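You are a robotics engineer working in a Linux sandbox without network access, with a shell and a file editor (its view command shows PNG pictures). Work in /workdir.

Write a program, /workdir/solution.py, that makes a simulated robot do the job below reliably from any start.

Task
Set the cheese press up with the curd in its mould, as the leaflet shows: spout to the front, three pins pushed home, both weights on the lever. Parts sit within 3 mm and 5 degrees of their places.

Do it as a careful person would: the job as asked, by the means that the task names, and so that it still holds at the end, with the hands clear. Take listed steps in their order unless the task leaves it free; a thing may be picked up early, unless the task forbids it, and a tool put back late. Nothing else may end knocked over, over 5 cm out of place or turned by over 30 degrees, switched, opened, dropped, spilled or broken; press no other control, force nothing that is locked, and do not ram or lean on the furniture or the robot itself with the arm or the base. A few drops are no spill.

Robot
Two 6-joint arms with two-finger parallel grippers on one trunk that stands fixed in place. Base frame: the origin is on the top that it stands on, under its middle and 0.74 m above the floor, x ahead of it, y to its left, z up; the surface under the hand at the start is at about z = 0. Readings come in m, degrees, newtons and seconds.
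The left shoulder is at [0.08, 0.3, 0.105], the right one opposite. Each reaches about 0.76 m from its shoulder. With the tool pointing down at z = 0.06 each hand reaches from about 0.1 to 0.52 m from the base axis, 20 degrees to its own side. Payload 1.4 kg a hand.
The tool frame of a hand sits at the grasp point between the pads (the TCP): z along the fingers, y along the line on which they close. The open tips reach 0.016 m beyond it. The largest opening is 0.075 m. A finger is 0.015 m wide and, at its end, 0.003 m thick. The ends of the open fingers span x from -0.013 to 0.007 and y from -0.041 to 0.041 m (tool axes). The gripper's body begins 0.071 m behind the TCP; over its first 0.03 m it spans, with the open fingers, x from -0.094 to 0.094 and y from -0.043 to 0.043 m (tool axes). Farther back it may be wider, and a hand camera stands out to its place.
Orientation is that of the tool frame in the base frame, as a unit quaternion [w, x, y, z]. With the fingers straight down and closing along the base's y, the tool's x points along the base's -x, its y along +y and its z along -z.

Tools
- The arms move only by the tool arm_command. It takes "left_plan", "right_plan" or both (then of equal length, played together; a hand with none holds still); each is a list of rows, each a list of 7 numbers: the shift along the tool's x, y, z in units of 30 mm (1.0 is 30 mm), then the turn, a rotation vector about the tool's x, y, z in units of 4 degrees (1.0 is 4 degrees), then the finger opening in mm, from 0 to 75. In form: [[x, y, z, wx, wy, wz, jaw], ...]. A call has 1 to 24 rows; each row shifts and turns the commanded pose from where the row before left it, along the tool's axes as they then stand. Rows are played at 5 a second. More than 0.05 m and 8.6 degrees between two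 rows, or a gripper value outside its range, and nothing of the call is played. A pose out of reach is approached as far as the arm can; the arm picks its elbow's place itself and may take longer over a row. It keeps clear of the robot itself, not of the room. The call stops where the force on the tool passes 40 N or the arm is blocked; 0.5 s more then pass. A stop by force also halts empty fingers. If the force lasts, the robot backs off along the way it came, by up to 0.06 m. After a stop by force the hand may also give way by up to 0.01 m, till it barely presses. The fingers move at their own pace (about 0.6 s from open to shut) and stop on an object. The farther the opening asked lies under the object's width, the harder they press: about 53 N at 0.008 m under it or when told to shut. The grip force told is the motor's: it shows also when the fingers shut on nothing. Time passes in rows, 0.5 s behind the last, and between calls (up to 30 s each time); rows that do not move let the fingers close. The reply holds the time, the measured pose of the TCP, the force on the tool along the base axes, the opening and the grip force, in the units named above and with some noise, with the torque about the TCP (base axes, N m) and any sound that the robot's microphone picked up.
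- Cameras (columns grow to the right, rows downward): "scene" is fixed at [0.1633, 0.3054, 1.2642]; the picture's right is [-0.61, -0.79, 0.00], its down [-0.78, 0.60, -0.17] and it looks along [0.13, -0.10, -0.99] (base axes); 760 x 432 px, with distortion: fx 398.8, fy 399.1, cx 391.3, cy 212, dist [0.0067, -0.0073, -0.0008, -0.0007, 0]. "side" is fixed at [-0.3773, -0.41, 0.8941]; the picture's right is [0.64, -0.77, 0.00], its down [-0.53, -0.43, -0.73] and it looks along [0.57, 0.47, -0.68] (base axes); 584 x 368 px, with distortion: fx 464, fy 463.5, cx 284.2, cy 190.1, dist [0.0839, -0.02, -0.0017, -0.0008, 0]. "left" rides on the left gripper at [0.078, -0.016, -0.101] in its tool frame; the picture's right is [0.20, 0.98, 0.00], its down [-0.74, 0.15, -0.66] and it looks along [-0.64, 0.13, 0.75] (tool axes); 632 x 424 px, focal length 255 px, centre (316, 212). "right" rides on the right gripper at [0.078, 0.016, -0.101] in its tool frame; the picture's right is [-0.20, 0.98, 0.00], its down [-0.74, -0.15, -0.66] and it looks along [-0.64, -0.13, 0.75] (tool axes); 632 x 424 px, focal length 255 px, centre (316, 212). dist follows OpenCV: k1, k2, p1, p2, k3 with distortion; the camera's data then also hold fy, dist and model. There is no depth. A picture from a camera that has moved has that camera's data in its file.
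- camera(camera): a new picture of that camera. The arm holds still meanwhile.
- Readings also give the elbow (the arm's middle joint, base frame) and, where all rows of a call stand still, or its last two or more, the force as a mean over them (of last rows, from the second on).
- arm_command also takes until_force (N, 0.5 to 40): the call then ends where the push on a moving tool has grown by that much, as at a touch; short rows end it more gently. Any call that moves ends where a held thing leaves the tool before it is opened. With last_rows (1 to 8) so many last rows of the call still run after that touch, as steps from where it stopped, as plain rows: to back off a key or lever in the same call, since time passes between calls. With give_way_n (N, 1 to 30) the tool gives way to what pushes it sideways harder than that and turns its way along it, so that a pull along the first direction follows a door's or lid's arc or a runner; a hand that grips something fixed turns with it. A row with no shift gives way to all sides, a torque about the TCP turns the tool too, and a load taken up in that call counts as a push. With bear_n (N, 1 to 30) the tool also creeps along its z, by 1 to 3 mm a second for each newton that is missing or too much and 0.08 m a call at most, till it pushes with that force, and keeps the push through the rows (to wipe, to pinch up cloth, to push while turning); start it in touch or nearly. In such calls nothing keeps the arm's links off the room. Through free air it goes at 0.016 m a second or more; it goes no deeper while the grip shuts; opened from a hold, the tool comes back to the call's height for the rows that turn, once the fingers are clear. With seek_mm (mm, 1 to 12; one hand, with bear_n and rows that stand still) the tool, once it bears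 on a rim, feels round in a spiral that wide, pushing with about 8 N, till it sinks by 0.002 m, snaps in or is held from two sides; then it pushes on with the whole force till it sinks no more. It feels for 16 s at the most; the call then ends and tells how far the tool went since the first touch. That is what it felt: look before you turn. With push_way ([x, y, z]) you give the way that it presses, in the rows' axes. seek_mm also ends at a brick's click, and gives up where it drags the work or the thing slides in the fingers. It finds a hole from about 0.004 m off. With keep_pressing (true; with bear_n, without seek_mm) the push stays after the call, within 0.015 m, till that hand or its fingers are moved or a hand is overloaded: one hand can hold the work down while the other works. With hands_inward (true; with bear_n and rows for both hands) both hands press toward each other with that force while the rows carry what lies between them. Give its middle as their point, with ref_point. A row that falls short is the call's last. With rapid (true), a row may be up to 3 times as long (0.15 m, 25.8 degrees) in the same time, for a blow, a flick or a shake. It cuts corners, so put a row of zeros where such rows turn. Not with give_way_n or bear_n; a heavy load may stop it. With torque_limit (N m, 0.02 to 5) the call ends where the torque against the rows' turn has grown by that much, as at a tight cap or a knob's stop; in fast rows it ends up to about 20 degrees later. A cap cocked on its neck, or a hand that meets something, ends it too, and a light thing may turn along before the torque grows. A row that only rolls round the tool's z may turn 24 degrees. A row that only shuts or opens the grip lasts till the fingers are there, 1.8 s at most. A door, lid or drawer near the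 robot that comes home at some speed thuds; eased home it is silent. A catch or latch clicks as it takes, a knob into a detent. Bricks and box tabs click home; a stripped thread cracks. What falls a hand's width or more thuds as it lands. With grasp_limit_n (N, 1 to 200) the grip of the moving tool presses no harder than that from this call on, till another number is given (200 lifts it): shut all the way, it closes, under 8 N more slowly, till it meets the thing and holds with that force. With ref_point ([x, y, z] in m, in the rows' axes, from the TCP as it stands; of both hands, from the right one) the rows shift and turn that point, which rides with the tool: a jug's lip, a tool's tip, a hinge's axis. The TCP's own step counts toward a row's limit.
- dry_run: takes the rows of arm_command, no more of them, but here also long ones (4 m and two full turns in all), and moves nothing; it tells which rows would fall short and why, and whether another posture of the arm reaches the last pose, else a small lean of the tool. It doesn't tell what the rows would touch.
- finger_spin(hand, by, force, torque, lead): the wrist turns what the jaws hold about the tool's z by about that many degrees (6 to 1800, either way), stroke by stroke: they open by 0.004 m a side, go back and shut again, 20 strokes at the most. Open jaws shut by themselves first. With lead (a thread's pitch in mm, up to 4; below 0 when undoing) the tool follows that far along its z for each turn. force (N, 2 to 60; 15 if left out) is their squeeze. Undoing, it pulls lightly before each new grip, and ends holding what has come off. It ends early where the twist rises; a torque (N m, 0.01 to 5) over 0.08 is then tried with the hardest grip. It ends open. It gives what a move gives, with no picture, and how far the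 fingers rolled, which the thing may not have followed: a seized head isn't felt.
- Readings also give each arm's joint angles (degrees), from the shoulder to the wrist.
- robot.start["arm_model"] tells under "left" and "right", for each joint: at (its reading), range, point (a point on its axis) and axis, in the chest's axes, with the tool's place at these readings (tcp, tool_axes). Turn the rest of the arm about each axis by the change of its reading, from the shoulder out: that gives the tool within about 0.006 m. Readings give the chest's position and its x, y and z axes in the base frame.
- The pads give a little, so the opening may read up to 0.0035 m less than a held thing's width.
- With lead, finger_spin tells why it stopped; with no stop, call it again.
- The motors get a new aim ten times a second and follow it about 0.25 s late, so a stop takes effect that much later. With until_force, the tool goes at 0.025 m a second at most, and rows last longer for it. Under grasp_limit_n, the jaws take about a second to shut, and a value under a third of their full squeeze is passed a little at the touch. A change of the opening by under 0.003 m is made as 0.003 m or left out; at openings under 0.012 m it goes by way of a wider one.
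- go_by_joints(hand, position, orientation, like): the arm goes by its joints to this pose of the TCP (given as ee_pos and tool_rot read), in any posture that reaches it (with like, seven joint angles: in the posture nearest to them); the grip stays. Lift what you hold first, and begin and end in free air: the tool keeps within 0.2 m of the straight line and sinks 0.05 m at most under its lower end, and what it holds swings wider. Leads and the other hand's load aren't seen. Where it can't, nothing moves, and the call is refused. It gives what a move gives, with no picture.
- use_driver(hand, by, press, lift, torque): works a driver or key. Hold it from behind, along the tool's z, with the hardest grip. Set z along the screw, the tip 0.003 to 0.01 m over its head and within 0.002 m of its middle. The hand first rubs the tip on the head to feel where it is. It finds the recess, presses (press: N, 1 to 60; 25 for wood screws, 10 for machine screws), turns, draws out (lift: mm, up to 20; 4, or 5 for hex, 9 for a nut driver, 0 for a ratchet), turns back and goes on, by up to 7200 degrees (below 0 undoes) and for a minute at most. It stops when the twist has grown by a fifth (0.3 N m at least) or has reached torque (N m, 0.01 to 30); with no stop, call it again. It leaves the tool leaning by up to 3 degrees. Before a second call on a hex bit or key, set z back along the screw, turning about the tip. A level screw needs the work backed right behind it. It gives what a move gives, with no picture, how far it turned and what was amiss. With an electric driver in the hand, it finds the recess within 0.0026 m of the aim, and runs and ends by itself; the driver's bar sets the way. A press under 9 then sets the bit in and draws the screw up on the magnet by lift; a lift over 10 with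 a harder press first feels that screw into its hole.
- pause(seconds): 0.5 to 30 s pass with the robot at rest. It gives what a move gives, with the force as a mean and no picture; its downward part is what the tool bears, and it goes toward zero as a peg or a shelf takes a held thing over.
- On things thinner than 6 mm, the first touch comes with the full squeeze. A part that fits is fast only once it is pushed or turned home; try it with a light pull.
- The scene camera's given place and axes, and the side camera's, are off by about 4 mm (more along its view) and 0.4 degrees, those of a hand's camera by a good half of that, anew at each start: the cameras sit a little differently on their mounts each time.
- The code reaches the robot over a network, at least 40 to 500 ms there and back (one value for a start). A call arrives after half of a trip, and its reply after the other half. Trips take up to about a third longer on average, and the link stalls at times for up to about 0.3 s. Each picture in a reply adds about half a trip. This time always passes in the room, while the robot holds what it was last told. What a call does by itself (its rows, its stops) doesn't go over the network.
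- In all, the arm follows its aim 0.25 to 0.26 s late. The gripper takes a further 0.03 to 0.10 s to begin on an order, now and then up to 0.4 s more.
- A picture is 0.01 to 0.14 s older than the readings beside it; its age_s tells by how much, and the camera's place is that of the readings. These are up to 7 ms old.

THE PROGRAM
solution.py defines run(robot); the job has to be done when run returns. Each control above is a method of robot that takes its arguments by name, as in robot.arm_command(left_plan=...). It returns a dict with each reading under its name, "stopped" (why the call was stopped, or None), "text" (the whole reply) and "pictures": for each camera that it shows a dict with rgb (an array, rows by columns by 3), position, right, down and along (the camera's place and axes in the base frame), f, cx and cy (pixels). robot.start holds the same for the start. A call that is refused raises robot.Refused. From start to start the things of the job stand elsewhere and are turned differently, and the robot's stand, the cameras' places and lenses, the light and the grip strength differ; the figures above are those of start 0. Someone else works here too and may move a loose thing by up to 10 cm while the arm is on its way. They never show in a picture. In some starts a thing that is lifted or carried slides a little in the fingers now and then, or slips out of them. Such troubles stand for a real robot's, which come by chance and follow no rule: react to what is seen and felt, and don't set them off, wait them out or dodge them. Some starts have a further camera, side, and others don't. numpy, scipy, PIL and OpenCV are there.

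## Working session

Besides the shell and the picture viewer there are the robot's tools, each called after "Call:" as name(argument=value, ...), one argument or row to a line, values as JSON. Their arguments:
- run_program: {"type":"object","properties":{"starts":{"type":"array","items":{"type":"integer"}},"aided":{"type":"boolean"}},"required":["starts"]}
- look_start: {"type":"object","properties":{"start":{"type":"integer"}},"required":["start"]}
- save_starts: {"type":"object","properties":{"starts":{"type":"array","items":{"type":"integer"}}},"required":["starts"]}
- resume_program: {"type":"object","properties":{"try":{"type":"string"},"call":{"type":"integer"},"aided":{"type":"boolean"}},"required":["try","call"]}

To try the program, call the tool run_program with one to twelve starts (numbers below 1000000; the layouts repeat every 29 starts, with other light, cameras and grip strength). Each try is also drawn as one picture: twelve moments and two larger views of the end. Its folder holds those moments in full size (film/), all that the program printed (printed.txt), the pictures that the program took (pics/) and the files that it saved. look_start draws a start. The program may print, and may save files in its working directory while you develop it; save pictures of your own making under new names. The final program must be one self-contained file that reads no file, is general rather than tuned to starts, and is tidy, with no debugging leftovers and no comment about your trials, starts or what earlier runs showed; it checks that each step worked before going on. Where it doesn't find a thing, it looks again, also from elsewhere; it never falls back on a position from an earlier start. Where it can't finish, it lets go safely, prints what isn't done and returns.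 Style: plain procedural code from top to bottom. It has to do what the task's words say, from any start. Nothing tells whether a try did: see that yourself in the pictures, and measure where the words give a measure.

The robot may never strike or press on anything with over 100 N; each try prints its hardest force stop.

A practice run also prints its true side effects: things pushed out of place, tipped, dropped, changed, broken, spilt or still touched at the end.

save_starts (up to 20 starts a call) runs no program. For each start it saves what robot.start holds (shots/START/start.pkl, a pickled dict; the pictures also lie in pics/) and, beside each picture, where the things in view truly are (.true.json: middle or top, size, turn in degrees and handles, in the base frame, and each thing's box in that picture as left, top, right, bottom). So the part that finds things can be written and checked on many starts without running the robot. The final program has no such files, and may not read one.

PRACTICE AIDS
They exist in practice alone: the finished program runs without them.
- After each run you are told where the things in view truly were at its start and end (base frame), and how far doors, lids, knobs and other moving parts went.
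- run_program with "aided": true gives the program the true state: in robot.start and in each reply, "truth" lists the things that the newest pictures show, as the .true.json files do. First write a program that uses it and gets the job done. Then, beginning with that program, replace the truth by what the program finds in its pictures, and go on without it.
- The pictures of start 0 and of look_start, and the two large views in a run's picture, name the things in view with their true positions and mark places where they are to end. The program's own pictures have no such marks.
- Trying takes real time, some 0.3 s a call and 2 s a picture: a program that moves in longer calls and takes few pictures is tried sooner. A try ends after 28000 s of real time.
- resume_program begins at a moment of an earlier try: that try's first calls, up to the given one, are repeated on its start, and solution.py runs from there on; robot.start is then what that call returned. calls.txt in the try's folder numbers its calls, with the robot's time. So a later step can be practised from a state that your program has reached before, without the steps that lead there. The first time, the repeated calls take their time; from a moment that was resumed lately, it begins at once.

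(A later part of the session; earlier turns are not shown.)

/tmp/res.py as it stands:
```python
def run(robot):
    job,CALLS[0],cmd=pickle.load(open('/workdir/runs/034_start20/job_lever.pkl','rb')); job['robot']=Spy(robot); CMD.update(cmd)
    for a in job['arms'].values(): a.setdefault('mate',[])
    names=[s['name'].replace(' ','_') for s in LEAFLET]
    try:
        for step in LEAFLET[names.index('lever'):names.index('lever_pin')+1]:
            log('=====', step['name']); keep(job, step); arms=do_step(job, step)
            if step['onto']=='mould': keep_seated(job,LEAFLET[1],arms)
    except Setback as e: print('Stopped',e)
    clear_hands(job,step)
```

View /workdir/v/a.png

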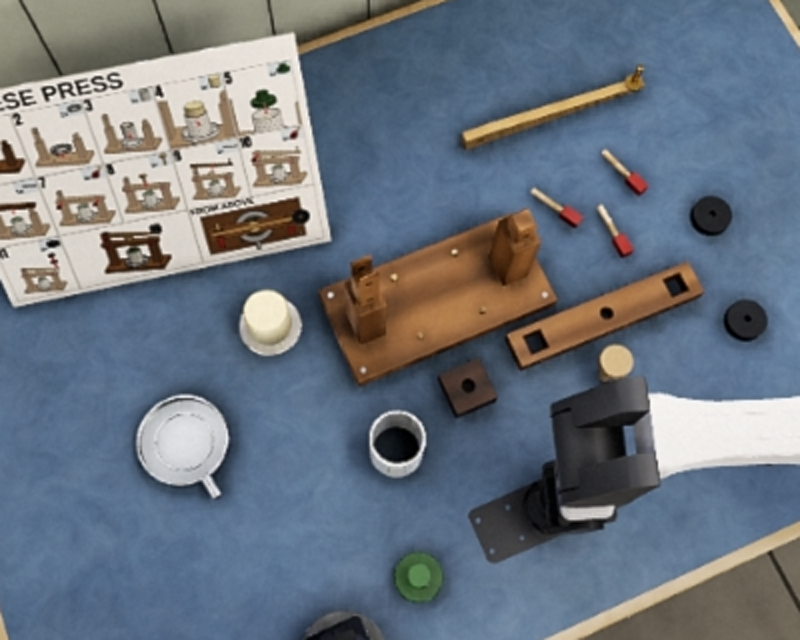

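```bash
cd /workdir; wc -l s/*.py; cat mk.sh sm.sh lg.sh res.sh
```

```text
    95 s/a_geom.py
   115 s/b_shape.py
   151 s/c_parts.py
   174 s/d_vision.py
   118 s/e_arm.py
   194 s/f_plan.py
   295 s/g_move.py
   305 s/h_find.py
   217 s/i_grips.py
   227 s/j_hands.py
   285 s/k_seat.py
   194 s/m_run.py
  2370 total
#!/bin/sh
cd /workdir; cat s/*.py dbg.py "$@" > solution.py; python3 -c "import ast;ast.parse(open('solution.py').read())"
#!/bin/sh
# sm.sh run : one-line-per-event summary of each try
for d in /workdir/runs/$1*; do echo "## $(basename $d) calls $(wc -l < $d/calls.txt)"; awk '/^=====/{s=$2" "$3} /^SETBACK|^ODD|^SOUND|^gone/{print "  ["s"] " substr($0,1,150)} /^felt/{f++} /^entered/{e++} /^stop /{st=st" "s} END{print "  entered",e,"felt",f,"stops:",st}' $d/log.txt | uniq -c | head -${2:-14}; tail -1 $d/printed.txt | cut -c1-200; done
#!/bin/sh
# lg.sh run [from-step] : compact log
cat /workdir/runs/$1/log.txt | sed -n "/===== ${2:-}/,\$p" | tr '\n' '|' | sed 's/|   snap / #/g' | tr '|' '\n'
#!/bin/sh
# res.sh run step_name [last_step]: builds a solution that resumes at that step; prints the call to resume from
cd /workdir; cat > /tmp/res.py <<F
def run(robot):
    job,CALLS[0],cmd=pickle.load(open('/workdir/runs/$1/job_$2.pkl','rb')); job['robot']=Spy(robot); CMD.update(cmd)
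    for a in job['arms'].values(): a.setdefault('mate',[])
    names=[s['name'].replace(' ','_') for s in LEAFLET]
    try:
        for step in LEAFLET[names.index('$2'):names.index('${3:-second_weight}')+1]:
            log('=====', step['name']); keep(job, step); arms=do_step(job, step)
            if step['onto']=='mould': keep_seated(job,LEAFLET[1],arms)
    except Setback as e: print('Stopped',e)
    clear_hands(job,step)
F
./mk.sh /tmp/res.py; python3 -c "import pickle;print('resume call',pickle.load(open('/workdir/runs/$1/job_$2.pkl','rb'))[1])"
```

```bash
cd /workdir; cat s/h_find.py
```

```text
# ---------------------------------------------------------------- finding things

FLAT = np.zeros((400, 600))


def colour_maps(view):
    """For each material, how much each pixel looks like it rather than like the table."""
    if 'maps' not in view:
        lab = view['lab']
        red, yellow = lab[..., 1] / (lab[..., 0] + 16), lab[..., 2] / (lab[..., 0] + 16)
        black = likeness(lab, np.array(BLACK))
        table = soft((-0.24 - yellow) / 0.1) * (1 - black)
        maps = np.array([likeness(lab, np.array(stuff)) * (1 - table) for stuff in range(TABLE)] + [table])
        maps[BLACK] = black * soft((0.1 - red) / 0.06)
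        maps[DARK] = np.maximum(soft((45 - lab[..., 0]) / 10) * soft((red - 0.06) / 0.06), 0.7 * black)
        maps[CREAM] *= soft((yellow + 0.01) / 0.07) * soft((0.05 - np.abs(red + 0.03)) / 0.04)
        maps[METAL] = maps[PALE] * soft((0.1 - yellow) / 0.07)
        maps[PALE] *= soft((0.03 - yellow) / 0.07)
        view['maps'] = maps
    return view['maps']


def only_news(view, first):
    """A fixed camera's view in which all that still looks as in its first picture counts as table."""
    new = soft((np.linalg.norm((view['lab'] - first) * (0.5, 1, 1), axis=2) - 8) / 6)
    maps = colour_maps(view) * new
    maps[TABLE] = np.maximum(colour_maps(view)[TABLE], 1 - new)
    return dict(view, maps=maps)


def colour_at(view, stuff, X):
    u, v = np.moveaxis(np.rint(pixels(view, place(inv(view['T']), X))).astype(int), -1, 0)
    inside = (u >= 0) & (u < view['size'][0]) & (v >= 0) & (v < view['size'][1])
    return colour_maps(view)[stuff, v * inside, u * inside] * inside


def outline_merits(view, E, T, blur=1.0):
    """For a shape's edge points at the poses T: which are outline, how far the picture shows the material inside
    and the table outside of them, and the rays to the outside."""
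    eye = view['T'][:3, 3]
    own_eye = place(inv(T), eye)[..., None, :]
    X, out, outline, _ = contour(E, own_eye)
    gap = out * np.maximum(1.4 * np.linalg.norm(X - own_eye, axis=-1, keepdims=True) / view['f'][0], 1.5 * MM)
    inner, outer, stuff = place(T, X - gap), place(T, X + (1 + blur) * gap), E[:, 14].astype(int)
    around = colour_at(view, TABLE, place(T, X + out * 18 * MM))
    beside = np.maximum(colour_at(view, TABLE, outer), (0.3 + 0.6 * around) * (1 - colour_at(view, stuff, outer)))
    return outline, colour_at(view, stuff, inner) * beside, outer - eye


def outline_score(view, form, T, blockers, depth=1.4):
    """How well the picture shows a shape at T, from 0 to 1, and which of its edge points stand out against the table.
    Points do not count where a blocker is in front of them or, up to the given share of their distance, behind them."""
    counted, merit, rays = outline_merits(view, form['edges'], T)
    eye = view['T'][:3, 3]
    counted &= ~hidden(eye, eye + 1.4 * rays, shifted(form, T)['solids'])
    shown = counted & ~hidden(eye, eye + depth * rays, blockers)
    return merit[shown].sum() / max(shown.sum(), 0.45 * counted.sum(), 1), counted


def overlap(sort, T, rival):
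    blocks = [(rival['T'] @ B, half, corner) for B, half, corner in KINDS[rival['kind']]['shape']['blocks']]
    return np.mean(distances(place(T, KINDS[sort]['balls'][:, :3]), 0.0, blocks) < -1 * MM) > 0.15


def hiding(job, thing, view):
    """What may hide a thing on the table: the arms and the other things, those on the press with some margin."""
    high = [planes - (0, 0, 0, 12 * MM) for part in job['parts'].values() if part is not thing for planes in shape_of(job, part)['solids']]
    return view['arms'] + solids_around(job, thing) + high


def lying(job, thing, view, T):
    """Fits a thing that lies on the table near T to the picture; gives its score and pose."""
    form, blockers = KINDS[thing['kind']]['shape'], solids_around(job, thing)
    fit = align([view], shifted(form, T), blockers, T[:3, 3], loose((6, 6, 0.5), (0.05, 0.05, 4)), (7, 4, 3))
    T = fit['move'] @ T
    if any(rival is not thing and rival['T'] is not None and rival['state'] != 'held' and overlap(thing['kind'], T, rival) for rival in job['things']):
        return 0.0, T
    if any(sort == thing['kind'] and apart(T, ghost)[0] < 0.02 and T[2, :3] @ ghost[2, :3] > 0.9 for sort, ghost in job['ghosts']):
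        return 0.0, T
    score = max(outline_score(view, form, T, hiding(job, thing, view), depth)[0] for depth in (1.4, 0.99)[:1 + thing['upset']])
    return score * (0.4 + 0.6 * fit['share']), T


def ground_map(job, thing):
    """The height of what a thing that has fallen may lie on, in cells of 3 mm."""
    cells = np.moveaxis(np.mgrid[-100:300, -300:300, 0:1], 0, -1)[:, :, 0] * 3 * MM
    heights = FLAT
    for B, half, corner in obstacles(job, [thing]) * thing['upset']:
        top = B[2, 3] + np.abs(B[2, :3]) @ half
        if top < 0.065:
            heights = np.maximum(heights, top * (distances(cells + B[2, 3] * UP, 0.0, [(B, half, corner)]) < 0))
    return heights


def ground_at(heights, X):
    i, j = np.moveaxis(np.clip(np.rint(X[..., :2] / (3 * MM)).astype(int) + (100, 300), 0, (399, 599)), -1, 0)
    return heights[i, j]


def let_down(sort, T, heights):
    """The poses T, raised or lowered until the things touch the ground."""
    E = KINDS[sort]['shape']['edges']
    E = E[::len(E) // 120 + 1]
    X, under = place(T, E[:, :3]), E[:, 12] * np.sqrt(np.maximum(1 - (T[:, 2, :3] @ E[:, 3:6].T) ** 2, 0))
    return pose(np.outer((ground_at(heights, X) + under - X[..., 2]).max(1), UP)) @ T


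def settled(sort, T, heights):
    """How things at the poses T come to lie where the ground is uneven: on top of it, and tipped as far as that lowers their middle."""
    if not heights.any():
        return T
    balls, lowered, T = KINDS[sort]['balls'], let_down(sort, T, heights), T.copy()
    middle, propped = np.average(balls[:, :3], 0, balls[:, 3] ** 3), lowered[:, 2, 3] > T[:, 2, 3] + 2 * MM
    P = lowered[propped]
    for tilt in (rz(bearing) @ rx(step) @ rz(-bearing) for step in (16, 12, 6, 3, 1.5) for bearing in range(0, 360, 45)):
        centre = pose(place(P, middle))
        tried = let_down(sort, centre @ tilt @ inv(centre) @ P, heights)
        lower = place(tried, middle)[:, 2] < centre[:, 2, 3] - 0.2 * MM
        P[lower] = tried[lower]
    T[propped] = P
    return T


def drawn_poses(job, thing, rest, view, heights, rng):
    """Random poses of a thing on the table that put some part of it on a pixel of its colour."""
    K, eye, fixed = KINDS[thing['kind']], view['T'][:3, 3], thing['state'] == 'fixed'
    inner = rng.choice(place(rest, K['balls'][:, :3]), 400000)
    ground = np.c_[rng.uniform((-0.05, -0.85), (0.78, 0.85), (len(inner), 2)), np.zeros(len(inner))]
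    X = ground + np.outer(inner[:, 2] + ground_at(heights, ground), UP)
    like = colour_at(view, np.bincount(K['shape']['edges'][:, 14].astype(int)).argmax(), X)
    keep = np.flatnonzero(like > 0.4)[:30000]
    keep = keep[~hidden(eye, X[keep], hiding(job, thing, view))]
    chance = like[keep] ** 2 * (0.1 + np.mean([colour_at(view, TABLE, X[keep] + 0.035 * way) for way in circle(8)], 0))
    keep = rng.choice(keep, 5000 if thing['upset'] else 14000, p=chance / chance.sum()) if len(keep) else keep
    return pose(ground[keep]) @ rz(rng.uniform(-1, 1, len(keep)) * (25 if fixed else 180)) @ pose(-inner[keep] * (1, 1, 0)) @ rest


def best_pose(job, thing, rest, view):
    """The score and pose with which a picture best shows a thing lying this way. The best of many drawn poses are bred for some rounds."""
    form, heights, rng = KINDS[thing['kind']]['shape'], ground_map(job, thing), np.random.default_rng(0)
    T = drawn_poses(job, thing, rest, view, heights, rng)
    if not len(T):
        return 0.0, None
    often = sum(outline_score(view, form, drawn, [])[1] * 1.0 for drawn in T[:12]) ** 2
    if thing['kind'] == 'plunger' and rest[2, 2] == 1 and view['T'][2, 2] < -0.9:
        often *= form['edges'][:, 2] > 0.058
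    E = rng.choice(form['edges'], 80, p=often / often.sum())
    for blur in (3, 2.2, 1.6, 1.2, 0.9, 0.7):
        rated = [outline_merits(view, E, settled(thing['kind'], T[i:i + 2000], heights), blur) for i in range(0, len(T), 2000)]
        T = T[np.argsort(np.concatenate([-np.sum(outline * merit, 1) / (outline.sum(1) + 3) for outline, merit, _ in rated]))]
        best = T[np.sort(np.unique(T[:, :2, 3] // 0.03 @ (1, 100), return_index=True)[1])[:24]]
        T = np.repeat(best, 50, 0)
        centre, n = pose(T[:, :3, 3]), len(T)
        turn = rng.normal(size=n) * blur * rng.choice((0.7, 2, 8), n)
        T = np.vstack([best, pose(rng.normal(size=(n, 3)) * (3, 3, 0) * blur * MM * rng.choice((0.5, 1, 3), (n, 1))) @ centre @ rz(turn) @ inv(centre) @ T])
    score, T = max((lying(job, thing, view, T) for T in settled(thing['kind'], best[:7], heights)), key=lambda found: found[0])
    return best_turn(job, thing, view, score, T)


def search(job, thing, view):
    """Where the picture shows a thing, or None. One that may have been upset is also sought tipped over."""
    found = []
    for rest in KINDS[thing['kind']]['rests']:
        if rest[2, 2] == 1 or thing['upset']:
            score, T = best_pose(job, thing, rest, view)
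            found.append((score - 0.05 * (rest[2, 2] < 1), T))
    score, T = max(found, key=lambda f: f[0])
    log('search', thing['kind'], np.array([f[0] for f in found]) * 100, T[:3, 3] * 1e3 if score > 0 else '')
    return T if score > {'press': 0.3, 'leaflet': 0.2, 'weight': 0.62, 'plunger': 0.69 - 0.12 * thing['upset']}.get(thing['kind'], 0.5) else None


def spout_first(view, T, blockers):
    """A tray's pose on the table, turned to where the picture shows its spout."""
    tried = T @ rz(np.arange(0, 360, 4.0))
    outline, merit, _ = outline_merits(view, SPOUT['edges'], tried)
    X = place(tried, SPOUT['edges'][:, :3]).reshape(-1, 3)
    shown = outline & ~hidden(view['T'][:3, 3], X, blockers + shifted(drum(55, 0, 18, ANY), T)['solids']).reshape(outline.shape)
    scores = (merit * shown).sum(1) / np.maximum(shown.sum(1), 0.4 * outline.sum(1))
    return tried[np.argmax(scores)] if scores.max() > max(0.15, 1.6 * scores[[-1, 0, 1]].max()) else T


def end_for_end(T):
    """The lever's pose with its two ends changed over."""
    return T @ rz(180) if T[2, 2] > 0.5 else T @ at(0, 0, 26) @ rx(180)


def best_turn(job, thing, view, score, T):
    """The tray and the lever look much the same when they are turned round; this tries those turns."""
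    if thing['kind'] == 'tray':
        return lying(job, thing, view, spout_first(view, T, []))
    if thing['kind'] == 'lever':
        return max((score, T), lying(job, thing, view, end_for_end(T)), key=lambda found: found[0])
    return score, T


def fixed_view(job, picture):
    """A fixed camera's view, with its place corrected so that it agrees with the others on where the press is."""
    view, press = dict(make_view(picture), arms=[planes for arm in job['arms'].values() for planes in arm_solids(arm)]), job['press']
    if press['T'] is not None:
        fit = align([view], shape_of(job, press), solids_around(job, press), press['T'][:3, 3], loose((10, 10, 1), (0.05, 0.05, 0.2)), (10, 5, 3))
        if fit['share'] > 0.6 and fit['count'] > 40:
            view['T'] = inv(fit['move']) @ view['T']
    return view


def on_table(thing):
    """Whether a thing lies on the table or, after a fall, on something low."""
    balls = KINDS[thing['kind']]['balls']
    return bool((place(thing['T'], balls[:, :3])[:, 2] - balls[:, 3]).min() < (0.05 if thing['upset'] else 0.012))


def missing(job):
    return [thing for thing in job['things'] if thing['T'] is None and thing['state'] != 'held']


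def survey(job):
    """Checks with the fixed cameras that the loose things are where they were, and looks for those that are not."""
    for name in job['cameras']:
        view = fixed_view(job, job['robot'].camera(camera=name)['pictures'][name])
        for thing in job['things'] * (name == 'scene'):
            if thing['T'] is not None and thing['state'] == 'loose' and on_table(thing):
                balls = place(thing['T'], KINDS[thing['kind']]['balls'][:, :3])
                if not hidden(view['T'][:3, 3], balls, view['arms'] + solids_around(job, thing)).any() and lying(job, thing, view, thing['T'])[0] < 0.3:
                    log('gone', thing['kind'])
                    thing['T'] = None
        first = job['first pictures'].setdefault(name, view['lab'])
        for thing in missing(job):
            if thing['upset']:
                thing['T'] = search(job, thing, only_news(view, first))
            if thing['T'] is None and (name == 'scene' or not thing['upset']):
                thing['T'] = search(job, thing, view)
        if all(thing['kind'].endswith('stand') for thing in missing(job)):
            break


def view_of_spot(job, spot, distance):
    """A picture of a spot on the table, taken as steeply as can be by the nearer hand, or None."""
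    arm = job['arms']['left' if spot[1] > 0 else 'right']
    q = [] if arm['holds'] else viewpoints(job, arm, spot[None], distance, distance + 0.12)
    if not len(q):
        return None
    travel(job, arm, q[np.argmin((true_frames(arm, q)[6] @ mount(arm))[:, 2, 2])])
    view = hand_view(job, arm)
    park(job, arm)
    return view


def look_around(job, things):
    """Looks for things with the hands' cameras, over one stretch of the table after another, until all are found."""
    for x, y in ((0.15, 0), (0.45, 0), (0.2, 0.25), (0.2, -0.25), (0.5, 0.3), (0.5, -0.3), (0.25, 0.5), (0.25, -0.5)):
        sought = [thing for thing in things if thing['T'] is None]
        view = view_of_spot(job, np.array([x, y + job['press']['T'][1, 3], 0]), 0.3) if sought else None
        for thing in sought if view else ():
            thing['T'] = search(job, thing, view)


def strike_off(job, thing):
    """Notes that a thing is not where it seemed to be, so that it is sought elsewhere."""
    job['ghosts'].append((thing['kind'], thing['T']))
    thing['T'] = None


def loose_near(job, T):
    return [thing for thing in job['things'] if thing['state'] == 'loose' and thing['T'] is not None and apart(thing['T'], T)[0] < 0.2]


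def look_again(job, T):
    """Checks from near by all that seems to lie round a place."""
    view = view_of_spot(job, T[:3, 3], 0.2)
    for thing in loose_near(job, T) if view else ():
        fit, P = measure(job, thing, [view], loose((7, 7, 2), (0.3 + 3 * thing['upset'], 0.3 + 3 * thing['upset'], 4)), (24, 10, 4, 3))
        log('again', thing['kind'], fit['share'], fit['count'], fit['visible'])
        if fit['share'] > 0.7 and fit['count'] > 40:
            thing['T'] = P
        elif fit['share'] < 0.5 and fit['visible'] > 30:
            strike_off(job, thing)


def relocate(job, thing, view):
    """Measures a thing that is about to be taken, and its neighbours, from near by."""
    basis = loose(2, 2) if not on_table(thing) else loose((7, 7, 4), 4) if thing['upset'] else loose((7, 7, 2), (0.3, 0.3, 4))
    tried = [thing['T']] + [end_for_end(thing['T'])] * (thing['kind'] == 'lever' and on_table(thing))
    fit, T = max((measure(job, thing, [view], basis, (24, 10, 4, 3), T=T) for T in tried), key=lambda found: found[0]['share'])
    if fit['share'] < 0.8:
        around = [measure(job, thing, [view], basis, (24, 10, 4, 3), T=pose(0.013 * way) @ start) for way in circle(6) for start in tried]
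        fit, T = max([(fit, T)] + around, key=lambda found: found[0]['share'] * (found[0]['count'] >= 25))
    if fit['share'] < 0.75 and thing['upset']:
        elsewhere = search(job, thing, view)
        if elsewhere is not None:
            fit, T = max((fit, T), measure(job, thing, [view], basis, (10, 4, 3), T=elsewhere), key=lambda found: found[0]['share'])
    if thing['kind'] == 'tray':
        T = turn_to_spout(job, thing, [view], spout_first(view, T, hiding(job, thing, view)))[1]
    log('found', fit['share'], fit['count'], offset(T, thing['T']) * SHOW, verr(thing, T))
    snap(job, view, [(thing, T)])
    if fit['share'] < 0.6 or fit['count'] < 25:
        strike_off(job, thing)
        raise Setback('the %s is not where it was seen' % thing['kind'])
    thing['T'] = T
    for near in loose_near(job, T):
        if near is not thing:
            fit, P = measure(job, near, [view], loose((5, 5, 1), (0.2, 0.2, 3)), (16, 7, 4, 3))
            if fit['share'] > 0.7 and fit['count'] > 40:
                near['T'] = P
```

```bash
cd /workdir; cat s/m_run.py s/k_seat.py
```

```text
# ---------------------------------------------------------------- the job

THINGS = ('press', 'leaflet', 'tray', 'beam', 'lever', 'follower', 'weight', 'weight', 'pin', 'pin', 'pin', 'mould', 'curd', 'plunger', 'plunger stand', 'curd stand')


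def new_job(robot):
    things = [{'kind': sort, 'T': None, 'upset': False, 'state': 'fixed' if sort in ('press', 'leaflet') else 'loose'} for sort in THINGS]
    job = {'robot': robot, 'arms': {hand: new_arm(robot.start, hand) for hand in SIDE}, 'things': things, 'press': things[0], 'parts': {}, 'ghosts': [], 'first pictures': {},
           'cameras': [name for name in ('scene', 'side') if name in robot.start['pictures']],
           'fixtures': block(790, 900, -2000, 2000, 0, 2000)['blocks']}
    note(job, robot.start)
    for arm in job['arms'].values():
        arm['mate'] = arm_blocks(dict(other(job, arm), q=PARK))[-LINKS:-LINKS + 5]
    return job


def get_bearings(job):
    """Finds the press, moves the arms out of the cameras' way, finds the parts and calibrates the arms.
    Until all parts are found, the arms keep above the height that any of them has."""
    start = job['robot'].start['pictures']
    for name in job['cameras']:
        for thing in job['things'][:2]:
            if thing['T'] is None:
                thing['T'] = search(job, thing, fixed_view(job, start[name]))
    job['fixtures'] += block(-2000, 2000, -2000, 2000, 0, 70)['blocks']
    for hand, arm in job['arms'].items():
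        view = placed(job, arm, make_view(start[hand]))
        seat_camera(arm, view)
        if job['press']['T'] is not None:
            sight(job, arm, placed(job, arm, view), 0.7)
        park(job, arm)
    survey(job)
    if job['press']['T'] is None:
        raise Setback('the press is nowhere to be seen')
    for arm in job['arms'].values():
        calibrate(job, arm)
        park(job, arm)
    look_around(job, [thing for thing in missing(job) if thing['state'] == 'loose' and not thing['kind'].endswith('stand')])
    job['fixtures'].pop()


def next_part(job, step):
    """The thing to use for a step: one that is in a hand or on its way already, else the one that is easiest to take."""
    things = [thing for thing in job['things'] if thing['kind'] == step['kind'] and thing['state'] != 'set']
    for thing in things:
        if thing['state'] == 'held' or (thing['T'] is not None and on_its_way(job, step, thing['T'])):
            return thing
    for effort in range(4):
        if effort == 1 or any(thing['upset'] and thing['T'] is None for thing in things):
            clear_view(job)
        if effort == 2:
            job['ghosts'].clear()
            things[0]['upset'] = True
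        if effort == 3:
            look_around(job, things[:1])
        else:
            survey(job)
        found = [thing for thing in things if thing['T'] is not None]
        if found:
            return found[0] if len(found) == 1 else max(found, key=lambda thing: grip_worth(job, thing, step))
    raise Setback('the %s is nowhere to be seen' % step['kind'])


def check_hands(job):
    """Finds out whether the hands still hold their things. Gives the thing that has been lost, if any."""
    note(job, job['robot'].pause(seconds=1.5))
    lost = None
    for arm in job['arms'].values():
        if arm['holds']:
            try:
                look_in_hand(job, arm, [hand_view(job, arm)], True)
            except Setback:
                if is_empty(arm):
                    lost, arm['holds'] = arm['holds'], None
                    lost.update(T=None, state='loose', upset=True, near=tool(arm)[:3, 3])
                    set_jaw(job, arm, 20)
                    withdraw(job, arm)
    return lost


def look_at_place(job, step, thing):
    """Looks from a good side at a part's seat; gives the pose at which the part is there, or None."""
    thing['T'] = seat_of(job, step)
    for arm in sorted(job['arms'].values(), key=lambda arm: -SIDE[arm['hand']] * meeting_point(step, thing['T'])[1]):
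        park(job, other(job, arm))
        if view_from(job, arm, step, thing):
            return find_in_seat(job, step, thing, [arm])


def settle(job, step, thing, T, allowance):
    """Notes where a part was seen after it left the hand, and tells whether it is in its seat."""
    thing['T'] = T
    if T is None:
        return False
    seat, (mm, degrees) = seat_of(job, step), misfit(job, step, T)
    askew = abs(off_middle(job, T) + off_middle(job, seat)) / 2 * (step['kind'] == 'weight')
    log('middle', off_middle(job, T), off_middle(job, seat))
    if max(mm / 2.5, degrees / {'tray': 3, 'mould': 2}.get(step['kind'], 4), askew / 1.7) > allowance:
        return False
    thing['state'] = 'set'
    job['parts'][step['name']] = thing
    if step['kind'] != 'lever':
        thing['T'] = seat @ rz(np.degrees(rotvec(inv(seat) @ T)[2]) * (step['kind'] == 'tray'))
    return True


def is_seated(job, step, thing, arms, allowance=1.0):
    """Checks a part with the hands' cameras from where they are and, in doubt, again from the best side."""
    if arms and settle(job, step, thing, find_in_seat(job, step, thing, arms), allowance):
        return True
    return settle(job, step, thing, look_at_place(job, step, thing), allowance)


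def give_back(job, step):
    """Lays down what the hands hold."""
    for arm in job['arms'].values():
        if arm['holds']:
            back_out(job, arm, step)
            put_aside(job, arm)


def do_step(job, step):
    """Does one step of the leaflet, and after a setback tries again from what it then finds. Gives the arms that look on."""
    for arm in job['arms'].values():
        arm['failures'].clear()
    for attempt in range(9):
        allowance = 1 + 0.05 * attempt
        try:
            lost = check_hands(job) if attempt else None
            if lost and np.linalg.norm(lost['near'] - seat_of(job, step)[:3, 3]) < 0.2 and is_seated(job, step, lost, [], allowance):
                return []
            undone = [earlier for earlier in LEAFLET if earlier['name'] == step['through'] and earlier['name'] not in job['parts']]
            if undone or attempt in (2, 5):
                give_back(job, step)
            for earlier in undone:
                do_step(job, earlier)
            thing = next_part(job, step)
            arms = set_part(job, bring(job, thing, step), step)
            if is_seated(job, step, thing, arms, allowance):
                return [arm for arm in arms if not parked(arm)]
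            raise Setback('the %s is not in its seat' % step['name'])
        except Setback as setback:
            print('%s, try %d: %s' % (step['name'], attempt + 1, setback))
            log('SETBACK', setback)
    raise Setback('the %s could not be set' % step['name'])


def keep_seated(job, step, arms):
    """Sets the part of an earlier step again if it has come out of its seat."""
    thing = job['parts'].pop(step['name'])
    thing['state'] = 'loose'
    if not is_seated(job, step, thing, arms):
        print('The %s has come out of its seat.' % step['name'])
        do_step(job, step)


def lower_and_let_go(job, arm):
    """Where a held thing cannot be laid down anywhere, lowers it until something bears it and opens the fingers."""
    for _ in range(20):
        if tool(arm)[2, 3] < 30 * MM or glide(job, arm, at(0, 0, -20) @ tool(arm), 0.004, until_force=6)['stopped']:
            break
    let_go(job, arm)


def clear_hands(job, step):
    """Lays down what the hands still hold and takes them away from the press."""
    for attempt in range(5):
        try:
            check_hands(job)
            if attempt < 3:
                give_back(job, step)
            for arm in list(job['arms'].values())[::-1 if attempt % 2 else 1]:
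                if arm['holds']:
                    lower_and_let_go(job, arm)
                park(job, arm)
            return
        except Setback as setback:
            print('While clearing the hands: %s' % setback)


def run(robot):
    job, step = new_job(Spy(robot)), LEAFLET[0]
    try:
        get_bearings(job)
        for step in LEAFLET:
            log('=====', step['name']); keep(job, step)
            arms = do_step(job, step)
            if step['onto'] == 'mould':
                keep_seated(job, LEAFLET[1], arms)
    except Setback as setback:
        print('Stopped: %s.' % setback)
    clear_hands(job, step)
    left = [step['name'] for step in LEAFLET if step['name'] not in job['parts']]
    print('Not done: %s.' % ', '.join(left) if left else 'The cheese press is set up.')
# ---------------------------------------------------------------- setting a part in its seat

def look_at_base(job, step, arms, lasting):
    """A picture from each hand measures its arm against the press and against the part that is to be met; gives the views."""
    looks = [(arm, hand_view(job, arm)) for arm in arms]
    views = [view for arm, view in looks if sight(job, arm, view, lasting=lasting and arm is arms[0]) or arm is arms[0] or step['onto']]
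    if step['onto']:
        base = job['parts'][step['onto']]
        fit, T = measure(job, base, views, *play_of(base))
        log('onto', fit['share'], fit['count'], offset(T, base['T']) * SHOW, verr(base, T))
        for view in views: snap(job, view, [(base, T)])
        if fit['share'] > 0.5:
            base['T'] = T
        for arm, view in looks * (len(arms) > 1):
            sight_part(job, arm, view, base)
    return views


def look_at_seat(job, arm, step, pushing=False):
    """Measures the seat and the part in the hand. Where the other hand watches, its picture counts too."""
    views = look_at_base(job, step, [arm] + [other(job, arm)] * job['watched'], not pushing)
    look_in_hand(job, arm, views)
    return views


def check_pivot(job, views, within):
    """The lever lies loose until its pin is in. If its hole is out of line with those of the fork, it has to be set again."""
    lever = job['parts']['lever']
    pivot = MM * np.array([0, PIVOT_Y, PIVOT_Z])
    fit, T = measure(job, lever, views, loose((1, 4, 1), (1, 0.5, 0.5)), (24, 10, 4, 3), place(lever['T'], pivot))
    aside = place(inv(job['press']['T']) @ T, pivot)[1] / MM - POST_Y
    log('pivot', fit['share'], fit['count'], aside)
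    if fit['share'] > 0.7 and fit['count'] > 60 and abs(aside) > within:
        job['parts'].pop('lever').update(T=T, state='loose')
        raise Setback('the lever has shifted in its fork')


def play_of(part):
    """How a seated part can still move, as arguments of measure."""
    if part['kind'] == 'lever':
        return loose(1.5, (1, 0.7, 0.7)), (7, 4, 3), place(part['T'], MM * np.array([0, PIVOT_Y, PIVOT_Z]))
    return loose((1, 1, 0.3), (0.1, 0.1, 0.5)), (7, 4, 3)


def seat_errors(job, arm, step):
    return off_way(job, step, pose_of(job, arm['holds']))


def tool_goal(job, arm, step, mm):
    return along(job, step, mm) @ arm['turn'] @ inv(arm['grip'])


def check_strain(job, arm, step, reply):
    """Only a pin needs a firm push. Any other part that takes one has met something."""
    if step['kind'] != 'pin' and (np.linalg.norm(arm['force']) > 25 or 'limit' in (reply['stopped'] or '')):
        setback = failure(arm, 'the %s has met something on its way' % step['name'])
        back_out(job, arm, step)
        raise setback


def aim_at(job, arm, step, mm, step_length=0.004, aside=(0, 0, 0)):
    """Moves the aim to where a free part would stand so far before its seat."""
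    goal = joints_for(arm, at(*aside) @ tool_goal(job, arm, step, mm)) + arm['slack']
    if np.isnan(goal).any():
        raise failure(arm, 'the seat of the %s is out of reach' % step['name'])
    return play(job, arm, paced(arm['hand'], np.array([arm['aim'], goal]), step_length))


def lead_error(job, arm, step):
    """How far (mm) the held part is off its way, mainly at the end that goes in first."""
    P = pose_of(job, arm['holds'])
    aside = off_way(job, step, P)[1]
    if step['kind'] not in ('pin', 'lever'):
        return aside
    tip, matters = ((39, 0, 0), (0, 1, 1)) if step['kind'] == 'pin' else ((0, PIVOT_Y, 5), (1, 0.6, 0))
    return max(np.linalg.norm((place(P, MM * np.array(tip)) - place(along(job, step, 0), MM * np.array(tip))) * matters) / MM, aside / 3)


def line_up(job, arm, step, mm, within, tries=4):
    """Corrects and looks until the part is seen to stand in line with its seat. Play in the joints shows only in pictures."""
    for _ in range(tries):
        if seat_errors(job, arm, step)[1] > 16:
            raise Setback('the %s has shifted in the fingers' % step['name'])
        for _ in range(4):
            check_strain(job, arm, step, glide(job, arm, tool_goal(job, arm, step, mm)))
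            if lead_error(job, arm, step) < 0.7 * within and abs(seat_errors(job, arm, step)[0] - mm) < 1:
                break
        look_at_seat(job, arm, step)
        log('line up', *seat_errors(job, arm, step), lead_error(job, arm, step))
        if lead_error(job, arm, step) < within:
            break
    arm['slack'] = arm['aim'] - joints_for(arm, tool_goal(job, arm, step, seat_errors(job, arm, step)[0]))


def feed(job, arm, step, end, lead):
    """Moves the part on its way until it is so many millimetres before the seat, or the aim has the given lead on it."""
    depth = mark = seat_errors(job, arm, step)[0]
    for _ in range(24):
        mark = max(mark - 10, end) if mark > end else mark - max(depth - end, 1)
        mark = max(mark, depth - max(lead, 10 * (mark >= end)) - 1)
        reply = aim_at(job, arm, step, mark)
        depth, off = seat_errors(job, arm, step)
        log('feed', mark, depth, off, offset(tool(arm), tool_goal(job, arm, step, depth)) * SHOW, arm['force'], reply['stopped'])
        check_strain(job, arm, step, reply)
        if depth < end + 0.8 or reply['stopped'] or depth - mark > lead or np.linalg.norm(arm['force']) > 28 or (off > 5 and gentle(arm)):
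            break
    return depth


def feel_around(job, arm, step, lead):
    """Keeps a part that is stuck pressed on, while the aim circles ever wider round the way until the part slips in.
    The lever has a slot to find, so it only sways."""
    stuck, way = seat_errors(job, arm, step)[0], step['way']
    across = np.cross(way, (0, 1, 0)) if step['kind'] != 'lever' else np.array([1.0, 0, 0])
    angles, radii = np.radians(np.arange(48) * 30.0), np.linspace(2, 7, 48)
    shifts = radii[:, None] * (np.outer(np.cos(angles), -across) + np.outer(np.sin(angles), (0, step['kind'] != 'lever', 0)))
    goals = joints_for(arm, pose(shifts * MM) @ tool_goal(job, arm, step, stuck - lead)) + arm['slack']
    for rows in np.split(goals, 12):
        if np.isnan(rows).any() or play(job, arm, rows)['stopped'] or seat_errors(job, arm, step)[0] < stuck - 2.2:
            break
    log('felt', stuck, *seat_errors(job, arm, step), np.flatnonzero((goals == rows[0]).all(1))[0], arm['force'])


def enter(job, arm, step, entry):
    """Gets the part through an opening on its way."""
    firm = step['kind'] in ('pin', 'plunger', 'beam', 'lever')
    inside = max(entry - (9 if firm else 7), step['stop'] - 1)
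    for attempt in range(4):
        line_up(job, arm, step, entry + 2.5, {'tray': 1.3, 'pin': 0.9}.get(step['kind'], 0.7) * 0.85 ** attempt)
        if feed(job, arm, step, inside, step['lead']) > inside + 2 and firm:
            feel_around(job, arm, step, 0.5 * step['lead'] + 1.5)
            feed(job, arm, step, inside, step['lead'])
        views = look_at_seat(job, arm, step, True)
        depth, aside = seat_errors(job, arm, step)
        log('entered', depth, aside)
        if depth < (entry + inside) / 2 and (aside < 4 or not gentle(arm)):
            return
        aim_at(job, arm, step, entry + 4)
        if step['through'] and attempt:
            check_pivot(job, views, 2)
    raise failure(arm, 'the %s does not go in' % step['name'])


def push_home(job, arm, step):
    """Presses a pin in ever harder until it is seen to be home. One that sticks in the mouth of its hole is drawn out again."""
    for lead, near in ((9, 1.3), (16, 2.5), (24, 2.5), (32, 2.5)):
        if feed(job, arm, step, -3, lead) > 4:
            feel_around(job, arm, step, 0.7 * lead)
            feed(job, arm, step, -3, lead)
        views = look_at_seat(job, arm, step, True)
        depth = seat_errors(job, arm, step)[0]
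        log('pushed', lead, depth)
        if depth > 30 and lead > 9:
            setback = failure(arm, 'the %s sticks' % step['name'])
            aim_at(job, arm, step, step['entries'][0] + 4)
            if step['through']:
                check_pivot(job, views, 1.2)
            raise setback
        if depth < near or np.linalg.norm(arm['force']) > 28:
            return


def off_middle(job, T):
    """How far (mm) something at T is behind the middle plane of the press."""
    return place(inv(job['press']['T']), T[:3, 3])[0] / MM


def straighten_lever(job, arm, step):
    """The lever can swing a little in its fork. A weight that is still in the hand pushes its peg back into line."""
    for extra in (1.5, 2.3, 3.1, 3.9, 4.7):
        look_at_seat(job, arm, step, True)
        askew = off_middle(job, seat_of(job, step))
        log('askew', askew, off_middle(job, pose_of(job, arm['holds'])))
        if abs(askew) < 0.8:
            return
        aim_at(job, arm, step, step['stop'], 0.002, (-askew - extra * np.sign(askew), 0, 0))
    look_at_seat(job, arm, step, True)


def watch(job, arm, step):
    """Takes the other hand to where it sees the held part meet its seat."""
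    thing = arm['holds']
    ahead = arm_blocks(dict(arm, q=joints_for(arm, tool_goal(job, arm, step, step['stop']))))
    job['watched'] = view_from(job, other(job, arm), step, thing, ahead)


def insert(job, arm, step):
    """Moves the held part from before its seat into it."""
    look_at_seat(job, arm, step)
    watch(job, arm, step)
    views = look_at_seat(job, arm, step)
    if step['through'] and job['watched']:
        check_pivot(job, views, 3)
    entries = [entry for entry in step['entries'] if entry - 7 < seat_errors(job, arm, step)[0]]
    for entry in entries:
        if entry != entries[0]:
            feed(job, arm, step, entry + 4, step['lead'])
        enter(job, arm, step, entry)
    if step['kind'] == 'pin':
        push_home(job, arm, step)
    elif step['kind'] == 'lever':
        feed(job, arm, step, 5, step['lead'])
        line_up(job, arm, step, 3, 0.7)
        feed(job, arm, step, -0.5, 2)
        return
    elif step['kind'] == 'weight':
        feed(job, arm, step, step['stop'], step['lead'])
        straighten_lever(job, arm, step)
    else:
        if not entries:
            line_up(job, arm, step, seat_errors(job, arm, step)[0] + 1.5, 1.5, 2)
        feed(job, arm, step, step['stop'] - (step['stop'] == 0), step['lead'])
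    aim_at(job, arm, step, seat_errors(job, arm, step)[0] - 3 * (step['kind'] == 'pin'))


def set_part(job, arm, step):
    """Sets the held part in its seat and lets go; gives the arms whose cameras look at it."""
    P = pose_of(job, arm['holds'])
    job['watched'], arm['slack'] = False, arm['aim'] - arm['q']
    if on_its_way(job, step, P):
        arm['turn'] = nearest_turn(job, step, P)
    else:
        arm['turn'] = seat_turn(job, arm, step)[1]
        park(job, other(job, arm))
        travel(job, arm, joints_for(arm, tool_goal(job, arm, step, hover(step))))
    insert(job, arm, step)
    look_at_seat(job, arm, step, True)
    log('release', *seat_errors(job, arm, step))
    let_go(job, arm)
    return [arm] + [other(job, arm)] * job['watched']


def back_out(job, arm, step):
    """Draws a held part back out of the way to its seat."""
    P = pose_of(job, arm['holds'])
    if on_its_way(job, step, P):
        glide(job, arm, pose(job['press']['T'][:3, :3] @ step['way'] * (hover(step) + 10 - off_way(job, step, P)[0]) * MM) @ tool(arm), 0.006)


def misfit(job, step, P):
    """By how many millimetres and degrees a part at P is out of its seat."""
    K, seat = KINDS[step['kind']], seat_of(job, step) @ nearest_turn(job, step, P)
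    middle = K['balls'][:, :3].mean(0)
    angle = apart(P, seat)[1] if len(K['turns']) < 3 else np.degrees(np.arccos(min(P[:3, 2] @ seat[:3, 2], 1)))
    return np.linalg.norm(place(P, middle) - place(seat, middle)) / MM, angle


def yellowness(view, mould, radii, height):
    """How yellow the picture is on some rings of the mould, as far as they show."""
    X = place(mould['T'], MM * np.vstack([circle(48) * r + height * UP for r in radii]))
    uv = pixels(view, place(inv(view['T']), X[~hidden(view['T'][:3, 3], X, shifted(KINDS['mould']['shape'], mould['T'])['solids'] + view['arms'])]))
    u, v = uv[((uv >= 0) & (uv < view['size'])).all(1)].astype(int).T
    return np.median(view['lab'][v, u, 2] / (view['lab'][v, u, 0] + 16)) if len(u) > 8 else np.nan


def curd_shows(view, mould):
    """Whether the curd's colour shows in the mould, and whether it does so only well below the mouth."""
    outside, mouth, inside = (yellowness(view, mould, *rings) for rings in (((33.5,), 66), ((29,), 72), ((6, 14, 22), 58)))
    log('sunk', outside, mouth, inside)
    return inside - outside > 0.07, inside - outside > 0.07 and mouth < (inside + outside) / 2


def find_in_seat(job, step, thing, arms):
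    """The pose at which these hands see a part in its seat or on the way to it, or None.
    It is taken to be guided by its seat, unless the pictures show much more of it somewhere else."""
    views, middle = look_at_base(job, step, arms, True), KINDS[step['kind']]['balls'][:, :3].mean(0)
    if step['kind'] == 'curd':
        there, sunk = np.any([curd_shows(view, job['parts']['mould']) for view in views], 0)
        if sunk or not there:
            return seat_of(job, step) if sunk else None
    along_way = np.abs(step['way'])
    guided = loose(0.7 + 1.8 * along_way, 0.7 + (7 if step['kind'] == 'pin' else 1) * along_way)
    tries, found = [(0, guided, 1.15), (0, loose(2.5, 2), 1)] + [(depth, loose(2.5, 6), 0.95) for depth in np.arange(7, step['entries'][0] + 4, 7)], []
    for depth, basis, favour in tries:
        start = pose(step['way'] * depth * MM) @ seat_of(job, step)
        fit, T = measure(job, thing, views, basis, (12, 5, 3), place(start, middle), start)
        found.append((favour * fit['share'] * (fit['count'] >= 12 and fit['whole'] and on_its_way(job, step, T)), T))
        if max(share for share, _ in found) > 0.9:
            break
    share, T = max(found, key=lambda f: f[0])
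    log('seated', step['name'], np.array([f[0] for f in found[:4]]) * 100, *misfit(job, step, T), verr(thing, T))
    for view in views: snap(job, view, [(thing, T)])
    return T if share > 0.55 else None
```

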